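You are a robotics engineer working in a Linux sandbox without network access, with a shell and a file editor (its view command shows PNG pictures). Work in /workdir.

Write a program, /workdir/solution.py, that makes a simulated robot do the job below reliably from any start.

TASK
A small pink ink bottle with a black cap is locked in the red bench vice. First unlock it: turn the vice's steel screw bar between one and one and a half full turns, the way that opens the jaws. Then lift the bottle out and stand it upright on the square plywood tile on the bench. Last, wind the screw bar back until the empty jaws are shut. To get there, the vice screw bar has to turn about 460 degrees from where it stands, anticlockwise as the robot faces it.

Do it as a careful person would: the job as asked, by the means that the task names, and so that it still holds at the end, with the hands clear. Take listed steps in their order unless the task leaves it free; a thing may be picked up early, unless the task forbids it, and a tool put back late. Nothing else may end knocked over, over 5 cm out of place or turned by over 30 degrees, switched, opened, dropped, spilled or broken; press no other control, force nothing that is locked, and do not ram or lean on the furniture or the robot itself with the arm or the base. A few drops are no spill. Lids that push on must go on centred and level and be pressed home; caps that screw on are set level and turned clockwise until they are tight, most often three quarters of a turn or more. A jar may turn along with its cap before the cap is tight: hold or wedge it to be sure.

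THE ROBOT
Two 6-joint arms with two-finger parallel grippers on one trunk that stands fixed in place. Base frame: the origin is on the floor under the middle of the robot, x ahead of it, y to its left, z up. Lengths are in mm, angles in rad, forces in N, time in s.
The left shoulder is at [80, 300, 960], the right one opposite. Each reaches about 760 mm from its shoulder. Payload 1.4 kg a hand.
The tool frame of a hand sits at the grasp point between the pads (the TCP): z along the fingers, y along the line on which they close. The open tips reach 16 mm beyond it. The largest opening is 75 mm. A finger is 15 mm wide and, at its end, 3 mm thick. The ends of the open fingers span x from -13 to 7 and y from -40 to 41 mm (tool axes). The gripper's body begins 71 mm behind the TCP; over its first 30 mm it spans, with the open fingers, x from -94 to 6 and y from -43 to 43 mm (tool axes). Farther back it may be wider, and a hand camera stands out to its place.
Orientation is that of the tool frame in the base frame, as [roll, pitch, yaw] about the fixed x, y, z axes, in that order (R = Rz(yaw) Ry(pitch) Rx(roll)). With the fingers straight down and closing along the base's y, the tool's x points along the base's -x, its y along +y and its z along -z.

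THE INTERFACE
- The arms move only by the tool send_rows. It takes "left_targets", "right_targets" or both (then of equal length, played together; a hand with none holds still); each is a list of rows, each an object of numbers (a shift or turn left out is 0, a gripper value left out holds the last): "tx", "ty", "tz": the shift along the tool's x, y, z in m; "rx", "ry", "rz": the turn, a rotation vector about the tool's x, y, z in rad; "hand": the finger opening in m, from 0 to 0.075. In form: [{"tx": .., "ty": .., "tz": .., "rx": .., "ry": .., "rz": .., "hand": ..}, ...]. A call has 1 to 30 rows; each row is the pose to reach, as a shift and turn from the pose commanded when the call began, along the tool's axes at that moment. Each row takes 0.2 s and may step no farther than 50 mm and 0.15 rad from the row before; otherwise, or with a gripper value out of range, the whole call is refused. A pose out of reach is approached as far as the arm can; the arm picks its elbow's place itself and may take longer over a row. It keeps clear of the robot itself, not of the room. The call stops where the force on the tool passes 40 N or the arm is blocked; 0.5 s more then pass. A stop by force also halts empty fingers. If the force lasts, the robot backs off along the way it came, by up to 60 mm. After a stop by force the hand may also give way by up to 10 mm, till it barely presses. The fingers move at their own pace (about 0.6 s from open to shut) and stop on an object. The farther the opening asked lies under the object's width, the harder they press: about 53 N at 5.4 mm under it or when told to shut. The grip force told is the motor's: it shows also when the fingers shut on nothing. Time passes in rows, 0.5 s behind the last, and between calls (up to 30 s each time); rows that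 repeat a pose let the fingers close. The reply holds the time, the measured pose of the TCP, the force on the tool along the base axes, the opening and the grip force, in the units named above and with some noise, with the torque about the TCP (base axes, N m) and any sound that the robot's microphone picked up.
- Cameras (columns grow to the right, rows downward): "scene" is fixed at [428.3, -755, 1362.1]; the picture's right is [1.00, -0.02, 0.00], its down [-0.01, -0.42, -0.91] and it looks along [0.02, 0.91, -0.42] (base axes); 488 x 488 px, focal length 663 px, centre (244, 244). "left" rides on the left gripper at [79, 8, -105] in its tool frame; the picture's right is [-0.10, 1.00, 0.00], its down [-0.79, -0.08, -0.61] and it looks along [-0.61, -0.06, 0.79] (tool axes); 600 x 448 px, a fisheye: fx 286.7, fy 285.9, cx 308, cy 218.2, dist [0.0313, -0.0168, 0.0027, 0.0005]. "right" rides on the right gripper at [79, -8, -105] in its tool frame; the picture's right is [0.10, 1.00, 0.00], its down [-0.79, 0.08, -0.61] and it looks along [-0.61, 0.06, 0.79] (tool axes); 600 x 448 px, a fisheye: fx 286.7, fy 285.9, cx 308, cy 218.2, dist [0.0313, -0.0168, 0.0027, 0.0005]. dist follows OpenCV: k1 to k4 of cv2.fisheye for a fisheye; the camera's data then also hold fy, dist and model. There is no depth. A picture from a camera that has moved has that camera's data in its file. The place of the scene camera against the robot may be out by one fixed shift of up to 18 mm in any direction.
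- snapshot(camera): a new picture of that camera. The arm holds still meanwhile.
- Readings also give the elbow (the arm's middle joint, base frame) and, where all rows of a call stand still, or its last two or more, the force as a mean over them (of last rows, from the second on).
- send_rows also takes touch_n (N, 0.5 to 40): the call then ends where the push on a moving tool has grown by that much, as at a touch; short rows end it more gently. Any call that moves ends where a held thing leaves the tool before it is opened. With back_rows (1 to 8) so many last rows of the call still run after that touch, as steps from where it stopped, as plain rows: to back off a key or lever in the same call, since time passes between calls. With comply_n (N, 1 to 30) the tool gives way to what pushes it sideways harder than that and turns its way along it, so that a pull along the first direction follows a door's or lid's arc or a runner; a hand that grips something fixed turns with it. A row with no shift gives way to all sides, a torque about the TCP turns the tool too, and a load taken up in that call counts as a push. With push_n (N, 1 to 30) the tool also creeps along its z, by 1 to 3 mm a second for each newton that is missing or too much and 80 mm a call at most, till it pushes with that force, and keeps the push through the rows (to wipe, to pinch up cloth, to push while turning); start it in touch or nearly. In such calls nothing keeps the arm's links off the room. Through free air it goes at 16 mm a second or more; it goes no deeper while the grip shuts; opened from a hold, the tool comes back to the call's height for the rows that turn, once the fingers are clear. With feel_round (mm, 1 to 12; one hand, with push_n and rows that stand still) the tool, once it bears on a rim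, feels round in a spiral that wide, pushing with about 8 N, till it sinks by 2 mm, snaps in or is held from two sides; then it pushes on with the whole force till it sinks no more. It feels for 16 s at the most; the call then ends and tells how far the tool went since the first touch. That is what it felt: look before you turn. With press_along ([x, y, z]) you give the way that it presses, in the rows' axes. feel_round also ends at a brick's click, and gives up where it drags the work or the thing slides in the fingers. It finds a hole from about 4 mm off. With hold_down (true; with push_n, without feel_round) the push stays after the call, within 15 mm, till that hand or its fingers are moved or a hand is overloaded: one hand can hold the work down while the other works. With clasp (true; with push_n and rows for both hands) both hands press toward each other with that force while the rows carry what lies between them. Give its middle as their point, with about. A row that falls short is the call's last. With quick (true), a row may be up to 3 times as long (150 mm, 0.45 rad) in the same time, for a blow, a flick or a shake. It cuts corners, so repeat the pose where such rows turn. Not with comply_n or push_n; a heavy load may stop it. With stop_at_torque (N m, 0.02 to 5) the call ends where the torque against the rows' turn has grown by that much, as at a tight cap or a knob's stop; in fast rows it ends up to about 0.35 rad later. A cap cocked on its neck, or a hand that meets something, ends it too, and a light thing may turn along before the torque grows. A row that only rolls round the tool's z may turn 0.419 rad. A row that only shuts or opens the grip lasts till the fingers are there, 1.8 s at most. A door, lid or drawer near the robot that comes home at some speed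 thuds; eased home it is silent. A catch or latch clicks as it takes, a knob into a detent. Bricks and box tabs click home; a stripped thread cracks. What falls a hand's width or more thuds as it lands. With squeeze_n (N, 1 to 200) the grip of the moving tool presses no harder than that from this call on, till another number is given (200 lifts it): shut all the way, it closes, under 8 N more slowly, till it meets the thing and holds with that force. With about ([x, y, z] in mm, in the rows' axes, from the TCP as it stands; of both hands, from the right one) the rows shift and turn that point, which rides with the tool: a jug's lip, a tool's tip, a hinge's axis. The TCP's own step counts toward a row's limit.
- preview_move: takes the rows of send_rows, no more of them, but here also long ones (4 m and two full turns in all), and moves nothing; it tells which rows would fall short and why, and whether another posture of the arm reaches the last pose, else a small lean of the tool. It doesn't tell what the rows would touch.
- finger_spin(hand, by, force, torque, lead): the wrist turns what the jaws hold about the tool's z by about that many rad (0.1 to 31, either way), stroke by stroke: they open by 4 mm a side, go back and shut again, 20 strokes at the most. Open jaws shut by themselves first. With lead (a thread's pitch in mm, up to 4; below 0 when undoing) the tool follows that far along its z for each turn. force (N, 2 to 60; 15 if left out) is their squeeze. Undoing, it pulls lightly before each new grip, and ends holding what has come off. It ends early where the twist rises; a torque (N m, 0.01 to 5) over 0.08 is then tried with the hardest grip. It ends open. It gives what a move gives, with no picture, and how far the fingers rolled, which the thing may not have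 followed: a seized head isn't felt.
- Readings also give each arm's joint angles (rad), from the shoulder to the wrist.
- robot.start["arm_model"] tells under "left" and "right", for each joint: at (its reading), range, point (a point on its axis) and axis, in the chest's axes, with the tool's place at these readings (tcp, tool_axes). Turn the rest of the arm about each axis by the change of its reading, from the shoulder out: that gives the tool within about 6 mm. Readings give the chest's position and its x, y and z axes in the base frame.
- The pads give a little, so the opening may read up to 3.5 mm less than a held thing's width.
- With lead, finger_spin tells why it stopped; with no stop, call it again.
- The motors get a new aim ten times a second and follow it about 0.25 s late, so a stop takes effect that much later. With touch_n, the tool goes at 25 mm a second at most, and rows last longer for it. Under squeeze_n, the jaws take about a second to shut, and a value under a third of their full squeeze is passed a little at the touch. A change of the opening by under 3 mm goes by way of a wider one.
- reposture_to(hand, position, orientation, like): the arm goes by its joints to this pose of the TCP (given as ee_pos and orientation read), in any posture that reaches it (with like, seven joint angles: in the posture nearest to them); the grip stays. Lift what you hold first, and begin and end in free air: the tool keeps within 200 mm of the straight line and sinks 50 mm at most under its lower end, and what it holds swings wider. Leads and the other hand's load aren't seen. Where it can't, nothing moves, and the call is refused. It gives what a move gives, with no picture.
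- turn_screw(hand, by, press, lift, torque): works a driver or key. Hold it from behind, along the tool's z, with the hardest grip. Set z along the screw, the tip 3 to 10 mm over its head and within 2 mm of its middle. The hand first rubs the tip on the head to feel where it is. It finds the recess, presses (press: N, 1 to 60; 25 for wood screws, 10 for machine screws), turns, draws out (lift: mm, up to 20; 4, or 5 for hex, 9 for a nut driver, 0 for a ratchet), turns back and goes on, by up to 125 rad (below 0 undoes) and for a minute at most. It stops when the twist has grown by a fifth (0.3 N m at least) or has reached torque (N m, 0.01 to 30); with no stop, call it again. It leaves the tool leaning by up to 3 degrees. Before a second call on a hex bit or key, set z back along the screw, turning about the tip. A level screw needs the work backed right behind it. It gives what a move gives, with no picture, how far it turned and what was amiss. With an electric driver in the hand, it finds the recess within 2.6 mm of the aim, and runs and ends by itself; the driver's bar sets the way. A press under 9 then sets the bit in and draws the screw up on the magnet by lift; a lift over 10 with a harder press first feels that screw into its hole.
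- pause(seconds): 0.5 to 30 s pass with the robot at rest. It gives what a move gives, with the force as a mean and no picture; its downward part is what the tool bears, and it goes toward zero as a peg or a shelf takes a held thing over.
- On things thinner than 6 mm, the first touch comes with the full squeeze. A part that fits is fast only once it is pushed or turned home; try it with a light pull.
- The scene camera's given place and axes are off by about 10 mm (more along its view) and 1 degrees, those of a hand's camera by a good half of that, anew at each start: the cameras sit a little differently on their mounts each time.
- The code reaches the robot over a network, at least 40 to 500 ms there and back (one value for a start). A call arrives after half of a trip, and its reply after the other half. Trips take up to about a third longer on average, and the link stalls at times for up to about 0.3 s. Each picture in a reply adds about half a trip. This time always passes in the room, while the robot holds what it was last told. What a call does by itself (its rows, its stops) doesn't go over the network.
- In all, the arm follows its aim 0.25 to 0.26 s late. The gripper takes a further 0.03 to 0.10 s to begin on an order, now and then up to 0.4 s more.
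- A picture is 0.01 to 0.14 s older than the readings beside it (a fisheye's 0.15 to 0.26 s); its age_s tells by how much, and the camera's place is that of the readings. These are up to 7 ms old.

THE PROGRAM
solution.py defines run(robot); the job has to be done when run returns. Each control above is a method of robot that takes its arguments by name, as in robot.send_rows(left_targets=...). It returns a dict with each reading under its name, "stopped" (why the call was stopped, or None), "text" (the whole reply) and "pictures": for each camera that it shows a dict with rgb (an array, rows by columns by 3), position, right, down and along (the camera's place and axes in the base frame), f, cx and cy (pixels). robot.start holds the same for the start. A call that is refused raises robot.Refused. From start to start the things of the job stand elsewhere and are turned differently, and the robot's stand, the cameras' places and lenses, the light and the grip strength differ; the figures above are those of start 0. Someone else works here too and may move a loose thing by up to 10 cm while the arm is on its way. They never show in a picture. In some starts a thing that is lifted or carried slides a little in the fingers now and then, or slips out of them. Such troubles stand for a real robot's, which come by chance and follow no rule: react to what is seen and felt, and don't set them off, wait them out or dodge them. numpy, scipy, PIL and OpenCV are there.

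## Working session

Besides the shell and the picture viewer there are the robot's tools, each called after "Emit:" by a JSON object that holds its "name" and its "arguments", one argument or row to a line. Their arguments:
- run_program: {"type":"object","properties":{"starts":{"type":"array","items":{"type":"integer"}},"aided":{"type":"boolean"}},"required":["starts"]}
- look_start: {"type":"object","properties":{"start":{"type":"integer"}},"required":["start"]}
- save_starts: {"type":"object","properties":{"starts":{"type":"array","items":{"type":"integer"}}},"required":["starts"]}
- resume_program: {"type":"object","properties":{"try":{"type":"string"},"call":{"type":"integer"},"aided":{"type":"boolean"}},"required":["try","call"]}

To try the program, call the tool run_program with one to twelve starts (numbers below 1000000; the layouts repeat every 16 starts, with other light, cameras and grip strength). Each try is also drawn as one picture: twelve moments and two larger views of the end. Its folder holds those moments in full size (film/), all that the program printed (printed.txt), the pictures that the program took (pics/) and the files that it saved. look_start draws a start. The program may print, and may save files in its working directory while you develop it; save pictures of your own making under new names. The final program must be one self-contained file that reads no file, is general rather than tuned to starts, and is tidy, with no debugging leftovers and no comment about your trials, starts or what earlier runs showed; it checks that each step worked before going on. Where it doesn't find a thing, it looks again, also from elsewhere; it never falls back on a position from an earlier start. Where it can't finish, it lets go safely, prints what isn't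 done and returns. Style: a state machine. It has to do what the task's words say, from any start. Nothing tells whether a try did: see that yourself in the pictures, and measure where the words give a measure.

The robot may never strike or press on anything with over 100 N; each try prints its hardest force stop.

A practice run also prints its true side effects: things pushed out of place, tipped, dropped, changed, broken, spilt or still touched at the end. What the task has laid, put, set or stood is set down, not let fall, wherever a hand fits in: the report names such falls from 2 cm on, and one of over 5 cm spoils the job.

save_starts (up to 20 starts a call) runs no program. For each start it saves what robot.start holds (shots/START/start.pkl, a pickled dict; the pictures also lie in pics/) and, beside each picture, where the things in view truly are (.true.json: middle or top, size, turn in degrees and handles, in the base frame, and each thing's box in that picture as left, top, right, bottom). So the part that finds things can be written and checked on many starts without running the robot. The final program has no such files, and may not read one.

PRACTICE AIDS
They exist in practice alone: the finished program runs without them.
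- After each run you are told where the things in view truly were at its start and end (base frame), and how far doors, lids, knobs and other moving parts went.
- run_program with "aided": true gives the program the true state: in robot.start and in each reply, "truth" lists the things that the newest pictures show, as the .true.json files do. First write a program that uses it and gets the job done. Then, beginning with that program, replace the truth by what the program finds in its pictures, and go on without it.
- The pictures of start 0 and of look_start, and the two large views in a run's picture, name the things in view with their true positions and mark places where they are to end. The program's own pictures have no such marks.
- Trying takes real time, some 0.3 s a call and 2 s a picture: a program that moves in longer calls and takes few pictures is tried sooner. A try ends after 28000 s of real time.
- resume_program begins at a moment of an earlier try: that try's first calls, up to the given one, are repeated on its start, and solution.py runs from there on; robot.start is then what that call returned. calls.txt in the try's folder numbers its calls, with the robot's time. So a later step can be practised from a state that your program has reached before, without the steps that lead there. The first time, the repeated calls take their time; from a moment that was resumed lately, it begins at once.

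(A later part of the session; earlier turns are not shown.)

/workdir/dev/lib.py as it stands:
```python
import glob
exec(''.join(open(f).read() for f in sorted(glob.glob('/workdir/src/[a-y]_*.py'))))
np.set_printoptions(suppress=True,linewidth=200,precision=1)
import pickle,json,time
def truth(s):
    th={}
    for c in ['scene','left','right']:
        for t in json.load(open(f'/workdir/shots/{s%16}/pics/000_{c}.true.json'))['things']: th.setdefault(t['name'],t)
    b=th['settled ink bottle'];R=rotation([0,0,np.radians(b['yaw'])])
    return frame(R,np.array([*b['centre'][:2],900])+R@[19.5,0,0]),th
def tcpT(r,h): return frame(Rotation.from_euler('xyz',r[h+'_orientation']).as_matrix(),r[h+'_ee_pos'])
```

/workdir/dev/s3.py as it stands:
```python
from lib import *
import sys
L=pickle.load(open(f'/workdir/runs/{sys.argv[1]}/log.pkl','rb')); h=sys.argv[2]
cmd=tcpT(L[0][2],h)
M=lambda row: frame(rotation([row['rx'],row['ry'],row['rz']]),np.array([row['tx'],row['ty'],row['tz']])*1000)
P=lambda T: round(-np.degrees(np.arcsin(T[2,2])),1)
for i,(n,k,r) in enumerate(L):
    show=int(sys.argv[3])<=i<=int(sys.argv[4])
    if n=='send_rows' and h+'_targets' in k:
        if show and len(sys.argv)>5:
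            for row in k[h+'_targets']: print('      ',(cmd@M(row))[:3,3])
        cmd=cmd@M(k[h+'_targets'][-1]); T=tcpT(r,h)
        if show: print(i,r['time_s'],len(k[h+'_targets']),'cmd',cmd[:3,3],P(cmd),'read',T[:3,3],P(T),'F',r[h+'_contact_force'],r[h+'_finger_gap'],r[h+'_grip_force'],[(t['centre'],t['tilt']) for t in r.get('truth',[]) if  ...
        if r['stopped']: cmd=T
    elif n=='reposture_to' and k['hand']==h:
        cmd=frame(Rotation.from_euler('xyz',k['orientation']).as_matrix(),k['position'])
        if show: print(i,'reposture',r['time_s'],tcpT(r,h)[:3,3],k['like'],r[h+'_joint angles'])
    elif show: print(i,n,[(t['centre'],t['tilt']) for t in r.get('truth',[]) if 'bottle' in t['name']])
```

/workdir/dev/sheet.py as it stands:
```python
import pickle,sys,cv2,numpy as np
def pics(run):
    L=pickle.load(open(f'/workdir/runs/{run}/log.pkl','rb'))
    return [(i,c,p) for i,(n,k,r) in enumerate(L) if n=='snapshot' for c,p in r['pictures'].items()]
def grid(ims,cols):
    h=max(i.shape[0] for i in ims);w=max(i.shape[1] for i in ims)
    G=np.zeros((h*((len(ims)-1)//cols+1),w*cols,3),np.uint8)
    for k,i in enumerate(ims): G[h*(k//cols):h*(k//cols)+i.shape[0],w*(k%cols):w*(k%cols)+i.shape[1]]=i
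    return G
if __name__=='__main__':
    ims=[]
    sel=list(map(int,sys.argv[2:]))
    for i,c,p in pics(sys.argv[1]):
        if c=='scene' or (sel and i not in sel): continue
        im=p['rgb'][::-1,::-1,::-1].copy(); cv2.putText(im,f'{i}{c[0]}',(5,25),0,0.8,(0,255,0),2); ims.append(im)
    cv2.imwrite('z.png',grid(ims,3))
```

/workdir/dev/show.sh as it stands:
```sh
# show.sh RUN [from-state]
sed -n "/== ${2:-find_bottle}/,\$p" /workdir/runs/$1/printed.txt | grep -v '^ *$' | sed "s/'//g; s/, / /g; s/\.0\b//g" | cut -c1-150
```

```bash
cd /workdir/dev; sh show.sh 011_start0 find_tile | grep -v 'fit_vice\|settle' | sed '/== shut/,$d'; echo; for s in 24 13; do sh show.sh 011_start$s shut | grep -v 'fit_vice\|settle\|bottle' | tail -42; echo; done
```

```text
== find_tile t 79.4 cpu 7 (turned 459) right
  [50s] (bottle [545 -300 1010] 0) (d tile [609 163 904] 0)
      find_tile 0.82 [627. 174. 909.]
  [52l] (bottle [545 -300 1010] 0) (d tile [609 163 904] 0)
      find_tile 1 [628. 166. 909.]
== plan t 87 cpu 9 (turned 459) left
      grasp left None
      grasp right ([564.8 -299.2 1034.5] yaw 0 pitch 23)
      stand left (([621.4 167.1 981.8] yaw -13 pitch 29) 4)
      stand right (([620.2 159.5 982.5] yaw 39 pitch 26.5) 4)
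  [55r] (bottle [545 -300 1010] 0) (d tile [609 163 904] 0)
      find_tile 1.11 [632. 168. 909.]
== pick t 95.5 cpu 10 (turned 459) right
  [57r] (bottle [545 -300 1010] 0) (d tile [609 163 904] 0)
      see_bottle 0.63 ([572.3 -300.2 1030] yaw 0 pitch -90)
      grasp right ([569.3 -300.2 1034.5] yaw 0 pitch 23)
  [59r] (bottle [545 -300 1010] 0) (d tile [609 163 904] 0)
      grasp right ([569.3 -300.2 1034.5] yaw 0 pitch 23)
  [61r] (bottle [545 -300 1010] 0) (d tile [609 163 904] 0)
      grasp right ([569.3 -300.2 1034.5] yaw 0 pitch 23)
      grip 19 ([570.6 -300.2 1035.6] yaw 0 pitch 22.9)
== carry t 119 cpu 12 (turned 459) right
  [71r] (bottle [544 -301 1089] 1) (d tile [609 163 904] 0)
      still_held 19 ([7.5 0.2 -3.5] pitch 24 roll -2)
      stand right (([630.9 167.8 983.5] yaw 39 pitch 21.9) 4)
== check_tile t 126.6 cpu 12 (turned 459) right
  [73r] (bottle [583 138 983] 1) (d tile [609 163 904] 0)
      find_tile 1.16 [636. 178. 909.]
== set_down t 126.6 cpu 13 (turned 459) right
  [74r] (bottle [582 138 983] 1) (d tile [609 163 904] 0)
      still_held 18.9 ([7.6 0.2 -3.4] pitch 24 roll -2)
      stand right (([630.8 167.7 983.6] yaw 39 pitch 21.7) 4)
      sink True ([633.9 170.3 988.9] yaw 39 pitch 17.5) base [635.9 171.8 915.2]
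== check_placed t 143 cpu 13 (turned 459) right
  [86r] (bottle [615 166 956] 0) (d tile [612 166 904] 0)
      see_bottle 0.53 ([639.7 171.2 978.6] yaw -40 pitch -89.4)
      find_tile 0.68 [604.  68. 909.]
== plan t 147.8 cpu 14 (turned 459) right
      grasp left ([636.8 171.8 983.1] yaw -12 pitch 23.6)
      grasp right ([637.2 169.2 982.9] yaw 39 pitch 20.1)
      stand left (([598.1 70.9 981.8] yaw -23 pitch 29) 4)
      stand right (([598.7 64.7 981.8] yaw 34 pitch 29) 4)
  [89l] (bottle [615 166 956] 0) (d tile [612 166 904] 0)
      find_tile 0.68 [597.  75. 909.]
== pick t 156.1 cpu 15 (turned 459) left
  [91l] (bottle [615 166 956] 0) (d tile [612 166 904] 0)
      see_bottle 0.64 ([635.1 170 977.7] yaw -141 pitch -89.7)
      grasp left ([632.2 170.6 982.2] yaw -13 pitch 22.8)
  [93l] (bottle [615 166 956] 0) (d tile [612 166 904] 0)
      see_bottle 0.58 ([635.5 169.2 976.7] yaw 160 pitch -89.7)
      grasp left ([632.6 169.9 981.2] yaw -13 pitch 22.7)
  [95l] (bottle [615 166 956] 0) (d tile [612 166 904] 0)
      see_bottle 0.59 ([635.6 168.9 976.5] yaw 170 pitch -89.7)
      grasp left ([632.7 169.6 981.1] yaw -13 pitch 22.7)
      grip 19.5 ([633.4 169 982.2] yaw -13 pitch 22.4)
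== carry t 180.7 cpu 17 (turned 459) left
  [106l] (bottle [605 169 984] 1) (d tile [612 166 904] 0)
      still_held 19.5 ([4.7 0 2.2] pitch 23 roll 0)
      stand left (([593.5 76.1 982.2] yaw -23 pitch 23.2) 4)
== check_tile t 183.9 cpu 17 (turned 459) left
  [108l] (bottle [546 89 975] 3) (d tile [612 166 904] 0)
      find_tile 0.82 [632. 167. 909.]
  [110l] (bottle [494 111 1059] 4) (d tile [612 166 904] 0)
      find_tile 0.4 [603.  72. 909.]
  [112l] (bottle [443 133 1148] 6) (d tile [612 166 904] 0)
      find_tile 0.25 [599.  61. 909.]
      stand left None
      stand left (([724.9 315.6 973.2] yaw 1 pitch 23.2) 4)
== set_down t 195.9 cpu 18 (turned 459) left
  [114l] (bottle [672 307 974] 2) (d tile [612 166 904] 0)
      still_held 19.4 ([5 0 0.5] pitch 25 roll 0)
      stand left None
      stand left (([726.8 315.7 972.8] yaw 1 pitch 25.1) 4)
      sink True ([731.3 315.3 975.4] yaw 1 pitch 22.8) base [732.5 315.4 902.6]
== check_placed t 214.5 cpu 19 (turned 459) left
  [128l] (bottle [712 312 948] 0) (d tile [612 166 904] 0)
      see_bottle 0.56 ([735.4 312.5 967.5] yaw -104 pitch -89.6)
      find_tile 1 [627. 168. 909.]
== plan t 218.9 cpu 20 (turned 459) left
      grasp left ([732.4 312.4 972] yaw 1 pitch 22.9)
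      grasp right None
      stand left (([621 169 981.8] yaw -13 pitch 29) 4)
      stand right (([619.9 161.4 982.5] yaw 39 pitch 26.5) 4)
  [130l] (bottle [712 312 948] 0) (d tile [612 166 904] 0)
      find_tile 1.23 [629. 170. 909.]
== pick t 223.2 cpu 21 (turned 459) left
  [132l] (bottle [712 312 948] 0) (d tile [612 166 904] 0)
      see_bottle 0.57 ([736.2 316.2 966.9] yaw -99 pitch -89.5)
      grasp left ([733.2 316.1 971.5] yaw 2 pitch 22.9)
  [134l] (bottle [712 312 948] 0) (d tile [612 166 904] 0)
      see_bottle 0.55 ([733.4 315.9 968.8] yaw -142 pitch -89.6)
      grasp left ([730.4 315.9 973.3] yaw 1 pitch 22.7)
  [136l] (bottle [712 312 948] 0) (d tile [612 166 904] 0)
      see_bottle 0.53 ([732.7 316 968.3] yaw -152 pitch -89.6)
      grasp left ([729.7 316 972.8] yaw 1 pitch 22.6)
      grip 19.2 ([731.7 314.9 973.1] yaw 1 pitch 22.5)
== carry t 245.4 cpu 23 (turned 459) left
  [145l] (bottle [703 312 977] 1) (d tile [612 166 904] 0)
      still_held 19.2 ([3.5 -0 -0.2] pitch 25 roll 1)
      stand left (([626.8 170.9 980.1] yaw -13 pitch 24.9) 4)
== check_tile t 249.4 cpu 24 (turned 459) left
  [147l] (bottle [585 177 948] 1) (d tile [595 115 904] 0)
      find_tile 0.73 [616. 115. 909.]
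  [149l] (bottle [531 189 1030] 3) (d tile [595 115 904] 0)
      find_tile 0.55 [614. 114. 909.]
  [151l] (bottle [479 200 1118] 4) (d tile [595 115 904] 0)
      find_tile 0.26 [852. 283. 909.]
      stand left None
      stand left (([720.3 211 971.1] yaw -8 pitch 24.9) 4)
== set_down t 260.3 cpu 25 (turned 459) left
  [153l] (bottle [648 210 957] 40) (d tile [595 115 904] 0)
      still_held 8.7 ([26.6 -0 5.3] pitch -14 roll 0)
      stand left None
      stand left None
      stand left (([597.5 301.2 993.8] yaw 0 pitch -11.4) 4)
      stand left None
      stand left None
      stand left (([597.5 301.2 993.8] yaw 0 pitch -11.4) 4)
== set_down t 264 cpu 25 (turned 459) left
  [155l] (bottle [557 297 978] 4) (d tile [595 115 904] 0)
      still_held 8.7 ([26.9 -0.1 4.6] pitch -14 roll 0)
      stand left None
      stand left None
      stand left (([594.3 301.2 993.1] yaw 0 pitch -13.6) 4)
  !![161] {left hand out of reach approached as far as the arm can: row 3 (row 3: joint 4 at its end (1 is at the shoulder); short by 4 mm and 0.017 r
      sink True ([596.7 300.2 991.4] yaw 0 pitch -14) base [608.2 300.6 898.4]
  !![165] {left hand out of reach approached as far as the arm can: row 2 (row 2: joint 4 at its end (1 is at the shoulder); short by 12 mm and 0 rad)
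== check_placed t 280.1 cpu 25 (turned 459) left
  [170l] (bottle [588 296 948] 0) (d tile [595 115 904] 0)
      see_bottle 0.61 ([608.9 299.7 968.6] yaw -123 pitch -89.8)
      find_tile 1 [611. 118. 909.]
== plan t 288.9 cpu 26 (turned 459) left
      grasp left ([605.9 299.7 973.1] yaw 0 pitch 22.9)
      grasp right None
      stand left (([604.5 120.1 981.8] yaw -18 pitch 29) 4)
      stand right (([605.5 114.2 981.8] yaw 37 pitch 29) 4)
  [172l] (bottle [588 296 948] 0) (d tile [595 115 904] 0)
      find_tile 1.21 [614. 117. 909.]
== pick t 292.9 cpu 27 (turned 459) left
  [174l] (bottle [588 296 948] 0) (d tile [595 115 904] 0)
      see_bottle 0.62 ([609 301.3 969] yaw -126 pitch -89.7)
      grasp left ([606.1 301.3 973.5] yaw 0 pitch 22.8)
  [176l] (bottle [588 296 948] 0) (d tile [595 115 904] 0)
      see_bottle 0.55 ([610.1 301.1 967.9] yaw -156 pitch -89.7)
      grasp left ([607.1 301 972.4] yaw 0 pitch 22.7)
  [178l] (bottle [588 296 948] 0) (d tile [595 115 904] 0)
      see_bottle 0.57 ([609.8 300.6 968] yaw -155 pitch -89.7)
      grasp left ([606.8 300.5 972.5] yaw 0 pitch 22.7)
      grip 19.6 ([607.6 300.9 972.5] yaw 0 pitch 22.9)
== carry t 314.5 cpu 29 (turned 459) left
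  [187l] (bottle [579 297 975] 1) (d tile [595 115 904] 0)
      still_held 19.6 ([3.5 -0 1.4] pitch 25 roll 0)
      stand left (([610.1 118 980.8] yaw -18 pitch 24.7) 4)
== check_tile t 318.4 cpu 30 (turned 459) left
  [189l] (bottle [558 128 984] 3) (d tile [595 115 904] 0)
      find_tile 0.91 [609. 121. 909.]
== set_down t 318.4 cpu 30 (turned 459) left
  [190l] (bottle [558 128 984] 3) (d tile [595 115 904] 0)
      still_held 19.6 ([3.7 -0 0.9] pitch 25 roll 0)
      stand left (([610.7 117.8 980.7] yaw -18 pitch 25.1) 4)
      sink True ([615.3 117.8 981.3] yaw -18 pitch 24.2) base [615.5 117.5 909.6]
== check_placed t 334.7 cpu 30 (turned 459) left
  [202l] (bottle [595 114 956] 0) (d tile [595 115 904] 0)
      see_bottle 0.66 ([616.3 116.3 976.2] yaw -149 pitch -89.8)
      find_tile 1.21 [616. 120. 909.]

== shut t 336.4 cpu 30 (turned -900) right
      bar_surprise 1
      grip 29.1 ([519.9 -318.8 945.8] yaw 0 pitch -0.2)
      roll 183 181 29 [-0.16 -1.39 0.06]
== shut t 351.9 cpu 30 (turned -1081) right
      bar_surprise 2
      grip 29.2 ([520 -318.2 945.8] yaw 0 pitch 0.5)
      roll 182 180 29 [-0.18 -1.5 -0.08]
== shut t 366.2 cpu 31 (turned -1261) right
      bar_surprise 3
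      grip 28.9 ([523.1 -318.7 946] yaw 0 pitch 0.6)
      roll 182 180 29.1 [-0.19 -1.56 -0.03]
== shut t 380.3 cpu 31 (turned -1441) right
      bar_surprise 3
      grip 29.5 ([526.5 -319.2 945.7] yaw 0 pitch 0.6)
      roll 182 180 29.5 [-0.08 -1.36 -0.19]
== shut t 394.4 cpu 32 (turned -1621) right
      bar_surprise 3
      grip 29.3 ([529.4 -317.7 945.6] yaw 0 pitch 0.5)
      roll 183 180 29.4 [-0.13 -1.37 -0.07]
== shut t 408.5 cpu 32 (turned -1801) right
      bar_surprise 4
      grip 29.3 ([534.8 -317.9 945.6] yaw 0 pitch 0.1)
      roll 182 181 29.2 [-0.09 -1.06 -0.21]
== shut t 425.4 cpu 33 (turned -1982) right
      bar_surprise 4
      grip 29.3 ([535.3 -318.2 945.7] yaw 0 pitch 0.6)
      roll 182 179 29.3 [-0.15 -1.2 -0.06]
== shut t 439.8 cpu 33 (turned -2161) right
      bar_surprise 4
      grip 29.4 ([538 -318.8 945.7] yaw 0 pitch 0.6)
      roll 182 180 29.4 [-0.12 -1.11 -0.02]
== check_shut t 456.3 cpu 34 (turned -2341) right
  !![266] {stopped: stopped in row 8 (right hand): the force on the tool passed its limit at 47 N (the readings are from after the stop); the commande
      bar_surprise 3
  !![273] {stopped: stopped in row 12 (right hand): the force on the tool passed its limit at 40 N (the readings are from after the stop); the command
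      bar_surprise 13
      grip 29.8 ([544.3 -317.8 945.3] yaw 0 pitch -0.1)
      roll 30 26 29.4 [-0.49 0.54 0.01]
      bar_surprise 23
== check_placed t 502.4 cpu 36 (turned -2340) right
      find_tile 1.15 [781.   1. 909.]

== shut t 245.3 cpu 23 (turned -897) right
      bar_surprise 0
      grip 30.5 ([492.1 -301.3 946.2] yaw 0 pitch 6)
      roll 184 180 30.2 [-0.15 -1.4 0.51]
== shut t 259.4 cpu 24 (turned -1077) right
      bar_surprise -1
      grip 30.8 ([495.2 -302.1 946.1] yaw 0 pitch 6.2)
      roll 183 180 30.3 [-0.17 -1.44 0.53]
== shut t 273.4 cpu 24 (turned -1257) right
      bar_surprise 0
      grip 30.7 ([495.5 -301.2 946.5] yaw 0 pitch 6.2)
      roll 184 181 30.3 [-0.18 -1.05 0.43]
== shut t 286.4 cpu 25 (turned -1437) right
      bar_surprise 0
      grip 30.5 ([501.4 -301.9 946.2] yaw 0 pitch 6)
      roll 183 180 30.3 [-0.2 -1.52 0.51]
== shut t 300.6 cpu 26 (turned -1617) right
      bar_surprise 0
      grip 30.1 ([502.9 -300.3 945.9] yaw 0 pitch 4.4)
      roll 183 180 30 [-0.18 -1.54 0.41]
== shut t 313.5 cpu 26 (turned -1798) right
      bar_surprise 0
      grip 30.2 ([504.2 -300.9 945.8] yaw 0 pitch 4.3)
      roll 183 180 30 [-0.12 -1.51 0.34]
== shut t 326.3 cpu 27 (turned -1977) right
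      bar_surprise 0
      grip 29.8 ([507.2 -301.8 945.8] yaw 0 pitch 4.3)
      roll 183 180 29.7 [-0.12 -1.64 0.29]
== shut t 339.1 cpu 27 (turned -2158) right
      bar_surprise 0
      grip 29.8 ([512.1 -302 945.7] yaw 0 pitch 3.7)
      roll 183 180 29.8 [-0.09 -1.23 0.38]
== check_shut t 355.5 cpu 28 (turned -2338) right
  !![232] {stopped: stopped in row 7 (right hand): the force on the tool passed its limit at 52 N (the readings are from after the stop); the commande
  !![233] {stopped: stopped in row 4 (right hand): the force on the tool passed its limit at 43 N (the readings are from after the stop); the commande
      bar_surprise 2
      bar_surprise 3
      grip 30.2 ([516.6 -301.2 946.1] yaw 1 pitch 4.6)
      roll 30 27 30 [-0.42 -0.85 0.1]
      bar_surprise 28
== check_placed t 396.1 cpu 30 (turned -2336) right
      find_tile 0.76 [789. -20. 909.]
```

View /workdir/runs/011_start0/film.png

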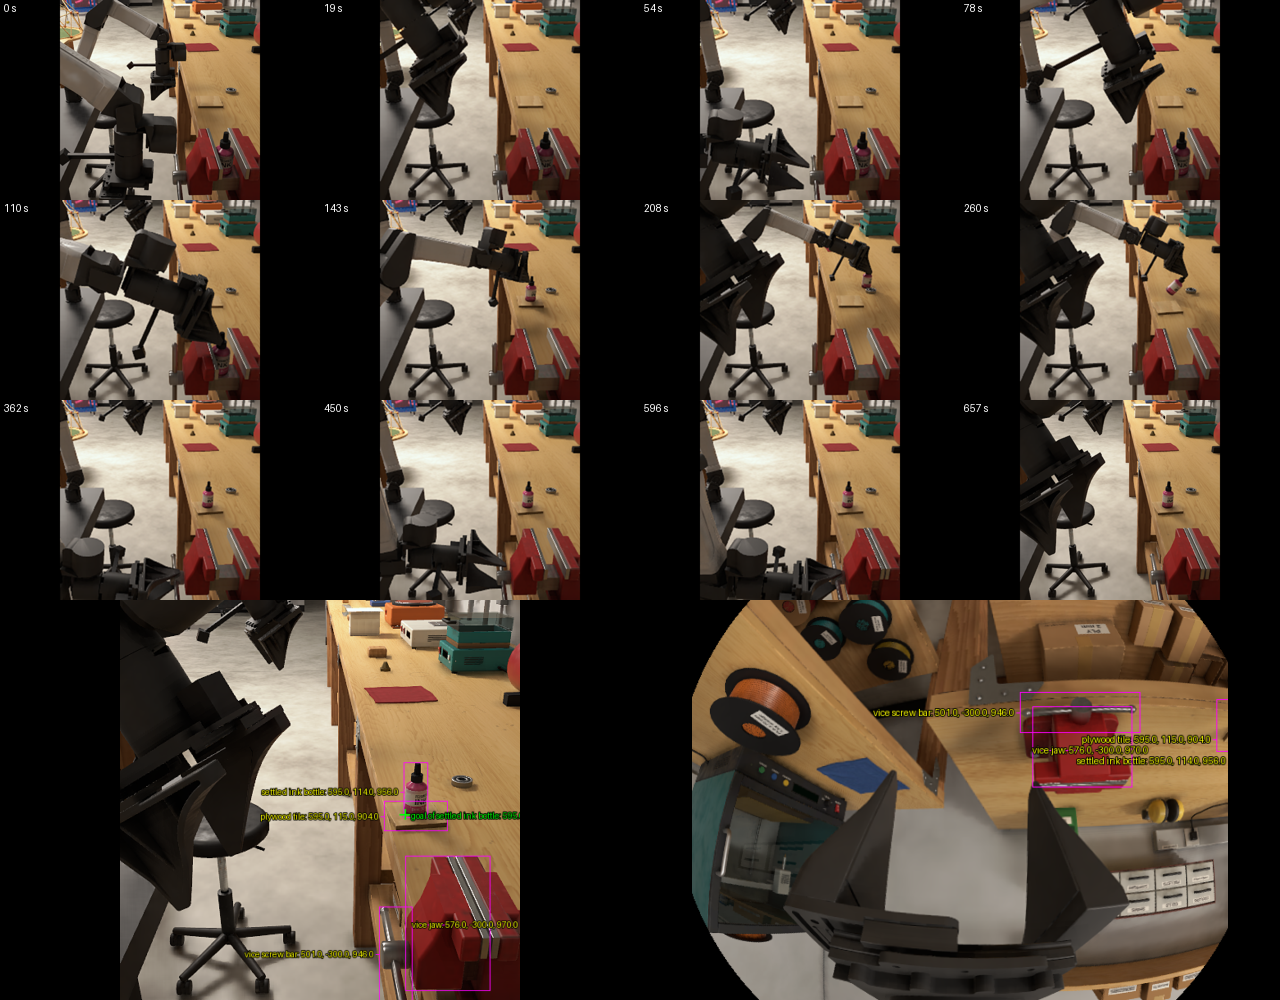

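```bash
cd /workdir/dev; export OMP_NUM_THREADS=1; python3 sheet.py 011_start0 86 89 108 110 145 147; python3 s3.py 011_start0 left 140 149; python3 s3.py 011_start13 right 226 240;  python3 s3.py 011_start24 right 262 280
```

```text
140 238.9 3 cmd [714.5 316.9 966.5] 22.9 read [710.8 316.3 969.5] 23.2 F [-4.5, -0.3, 1.2] 34.1 0.1 [([712.0, 312.0, 948.0], 0)]
141 240.0 2 cmd [716.3 315.3 967.9] 22.5 read [713.6 315.  970.4] 22.8 F [-6.4, -0.9, -0.8] 34.1 0.0 [([712.0, 312.0, 948.0], 0)]
142 241.8 4 cmd [716.3 315.3 967.9] 22.5 read [714.6 314.6 971.1] 22.7 F [-6.0, -0.6, -0.5] 19.2 52.4 [([712.0, 312.0, 948.0], 1)]
143 243.6 5 cmd [ 704.5  315.3 1002.8] 22.8 read [701.9 314.3 980.2] 25.3 F [-0.7, 0.5, -3.3] 19.2 53.2 [([699.0, 312.0, 956.0], 3)]
144 245.4 5 cmd [ 707.2  316.8 1025.5] 20.3 read [ 704.9  314.5 1001. ] 23.5 F [-0.2, 0.3, -2.6] 19.2 53.0 [([702.0, 312.0, 977.0], 1)]
145 snapshot [([703.0, 312.0, 977.0], 1)]
146 249.4 12 cmd [ 580.1  175.9 1010. ] 25.0 read [580.5 177.6 997.9] 26.7 F [4.3, -0.2, -0.4] 9.4 53.2 [([585.0, 177.0, 948.0], 1)]
147 snapshot [([585.0, 177.0, 948.0], 1)]
148 252.3 7 cmd [ 528.2  188.6 1094.5] 26.7 read [ 527.9  188.9 1080.4] 28.5 F [-0.4, 0.7, -3.0] 9.4 52.7 [([531.0, 189.0, 1030.0], 3)]
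149 snapshot [([531.0, 189.0, 1030.0], 3)]
226 345.7 2 cmd [ 501.  -301.1  934.5] 5.0 read [ 497.5 -301.   933.9] 5.7 F [-2.2, 0.9, 2.5] 54.8 0.0 [([761.0, -28.0, 956.0], 0)]
227 347.3 4 cmd [ 501.  -301.1  934.5] 5.0 read [ 497.6 -300.8  935.4] 5.0 F [-3.6, 0.5, 1.8] 29.8 57.7 [([761.0, -28.0, 956.0], 0)]
228 352.5 23 cmd [ 501.  -301.1  934.5] 5.0 read [ 500.6 -301.7  938. ] 4.1 F [-0.7, -2.9, -0.8] 29.8 58.4 [([761.0, -28.0, 956.0], 0)]
229 354.1 4 cmd [ 501.  -301.1  934.5] 5.0 read [ 500.8 -302.   937.9] 4.5 F [-0.5, -1.4, -0.3] 54.4 0.1 [([761.0, -28.0, 956.0], 0)]
230 355.5 4 cmd [ 472.5 -300.3  940. ] 7.4 read [ 473.4 -299.9  939.8] 7.2 F [2.5, 0.3, -2.6] 54.4 0.1 [([761.0, -28.0, 956.0], 0)]
231 356.7 3 cmd [ 434.7 -300.2  943.7] 7.4 read [ 435.2 -301.   941.2] 8.0 F [2.7, 0.1, -2.7] 54.4 0.0 [([761.0, -28.0, 956.0], 0)]
232 358.7 25 cmd [ 345.5 -299.4 1125.2] 59.6 read [ 469.3 -304.7  930.3] 19.6 F [-2.7, -0.2, 2.7] 54.4 0.0 [([761.0, -28.0, 956.0], 0)]
233 360.0 19 cmd [ 345.3 -285.4 1125.2] 59.7 read [ 465.6 -307.6  937.4] 26.6 F [-1.3, -0.8, 3.6] 54.4 0.0 [([761.0, -28.0, 956.0], 0)]
234 364.0 17 cmd [ 443.1 -281.8 1115.5] 60.6 read [ 446.6 -283.  1113.3] 60.0 F [-4.7, -1.4, -3.8] 54.4 0.1 [([761.0, -28.0, 956.0], 0)]
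235 365.6 4 cmd [ 443.1 -281.8 1115.5] 60.6 read [ 446.6 -283.1 1113.2] 60.0 F [0.2, -0.8, 1.3] 74.7 0.1 [([761.0, -28.0, 956.0], 0)]
236 snapshot [([761.0, -28.0, 956.0], 0)]
237 367.6 5 cmd [ 345.4 -286.7 1125.1] 59.7 read [ 352.1 -286.7 1122. ] 59.3 F [3.9, -1.1, 2.2] 74.7 0.1 [([761.0, -28.0, 956.0], 0)]
238 368.6 2 cmd [ 345.6 -298.8 1125.1] 59.7 read [ 351.7 -297.8 1121.2] 59.4 F [1.9, 0.8, 0.7] 74.7 0.0 [([761.0, -28.0, 956.0], 0)]
239 372.6 17 cmd [ 430.4 -299.7  941.5] 5.5 read [ 435.7 -299.9  938.4] 5.3 F [1.5, -0.3, -0.1] 74.7 0.0 [([761.0, -28.0, 956.0], 0)]
240 snapshot [([761.0, -28.0, 956.0], 0)]
262 453.2 23 cmd [ 552.1 -295.5  933.2] 3.4 read [ 550.9 -299.   925.2] 4.9 F [3.4, 0.8, 0.0] 29.4 53.1 [([767.0, 26.0, 956.0], 0)]
263 455.0 4 cmd [ 552.1 -295.5  933.2] 3.4 read [ 550.7 -297.9  926.6] 4.9 F [0.9, 0.0, -0.8] 55.3 0.0 [([767.0, 26.0, 956.0], 0)]
264 456.3 3 cmd [ 525.9 -295.5  924. ] 5.7 read [ 525.9 -295.7  918.5] 7.0 F [1.5, 1.1, -2.5] 55.3 0.1 [([767.0, 26.0, 956.0], 0)]
265 457.6 3 cmd [ 487.8 -295.9  925.6] 5.7 read [ 487.6 -296.9  922.8] 6.5 F [0.8, 0.3, -3.8] 55.3 0.0 [([767.0, 26.0, 956.0], 0)]
266 460.0 25 cmd [ 371.1 -296.6 1122.8] 61.6 read [ 519.8 -303.5  919.5] 21.3 F [-2.9, -1.4, 3.1] 55.3 0.0 [([767.0, 26.0, 956.0], 0)]
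267 464.6 19 cmd [ 371.5 -289.8 1122.7] 61.6 read [ 378.2 -287.6 1114.4] 62.3 F [-1.4, -0.8, -4.1] 55.3 0.0 [([767.0, 26.0, 956.0], 0)]
268 466.3 5 cmd [ 468.3 -292.7 1118.3] 60.0 read [ 469.  -290.7 1114.8] 60.3 F [-7.9, 0.0, -7.5] 55.3 0.1 [([767.0, 26.0, 956.0], 0)]
269 468.1 4 cmd [ 468.3 -292.7 1118.3] 60.0 read [ 471.1 -290.9 1114. ] 60.2 F [0.6, 0.5, 0.8] 74.9 0.1 [([767.0, 26.0, 956.0], 0)]
270 snapshot [([767.0, 26.0, 956.0], 0)]
271 470.5 5 cmd [ 371.6 -288.1 1122.6] 61.6 read [ 378.3 -285.3 1118.1] 61.8 F [0.5, -0.1, 0.2] 74.9 0.0 [([767.0, 26.0, 956.0], 0)]
272 471.6 2 cmd [ 371.2 -296.  1122.6] 61.6 read [ 376.2 -291.9 1117. ] 62.2 F [1.5, 1.2, 1.9] 74.9 0.0 [([767.0, 26.0, 956.0], 0)]
273 474.7 17 cmd [ 483.8 -297.7  932.6] 3.4 read [ 546.7 -289.2  958.2] 32.7 F [-2.5, 0.2, -1.5] 74.9 0.1 [([767.0, 26.0, 956.0], 0)]
274 snapshot [([767.0, 26.0, 956.0], 0)]
275 477.7 8 cmd [ 525.6 -300.   932.1] 5.4 read [ 530.5 -298.3  938.1] 4.7 F [0.6, 0.6, 2.3] 74.9 0.1 [([767.0, 26.0, 956.0], 0)]
276 479.3 4 cmd [ 525.6 -300.   932.1] 5.4 read [ 530.4 -301.   938.3] 4.6 F [0.8, -0.7, 1.3] 74.9 0.0 [([767.0, 26.0, 956.0], 0)]
277 480.6 3 cmd [ 527.9 -295.4  934.7] 5.4 read [ 530.3 -297.2  939.8] 4.7 F [-0.3, -0.9, 0.5] 54.8 0.0 [([767.0, 26.0, 956.0], 0)]
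278 snapshot [([767.0, 26.0, 956.0], 0)]
279 482.8 4 cmd [ 555.3 -295.   933.2] 3.5 read [ 557.  -294.8  940.5] 2.6 F [-2.0, 0.3, 1.5] 54.8 0.0 [([767.0, 26.0, 956.0], 0)]
280 484.2 3 cmd [ 553.7 -295.4  925.9] 4.4 read [ 556.6 -294.6  931.6] 3.6 F [-3.6, 0.5, 2.1] 54.8 0.1 [([767.0, 26.0, 956.0], 0)]
```

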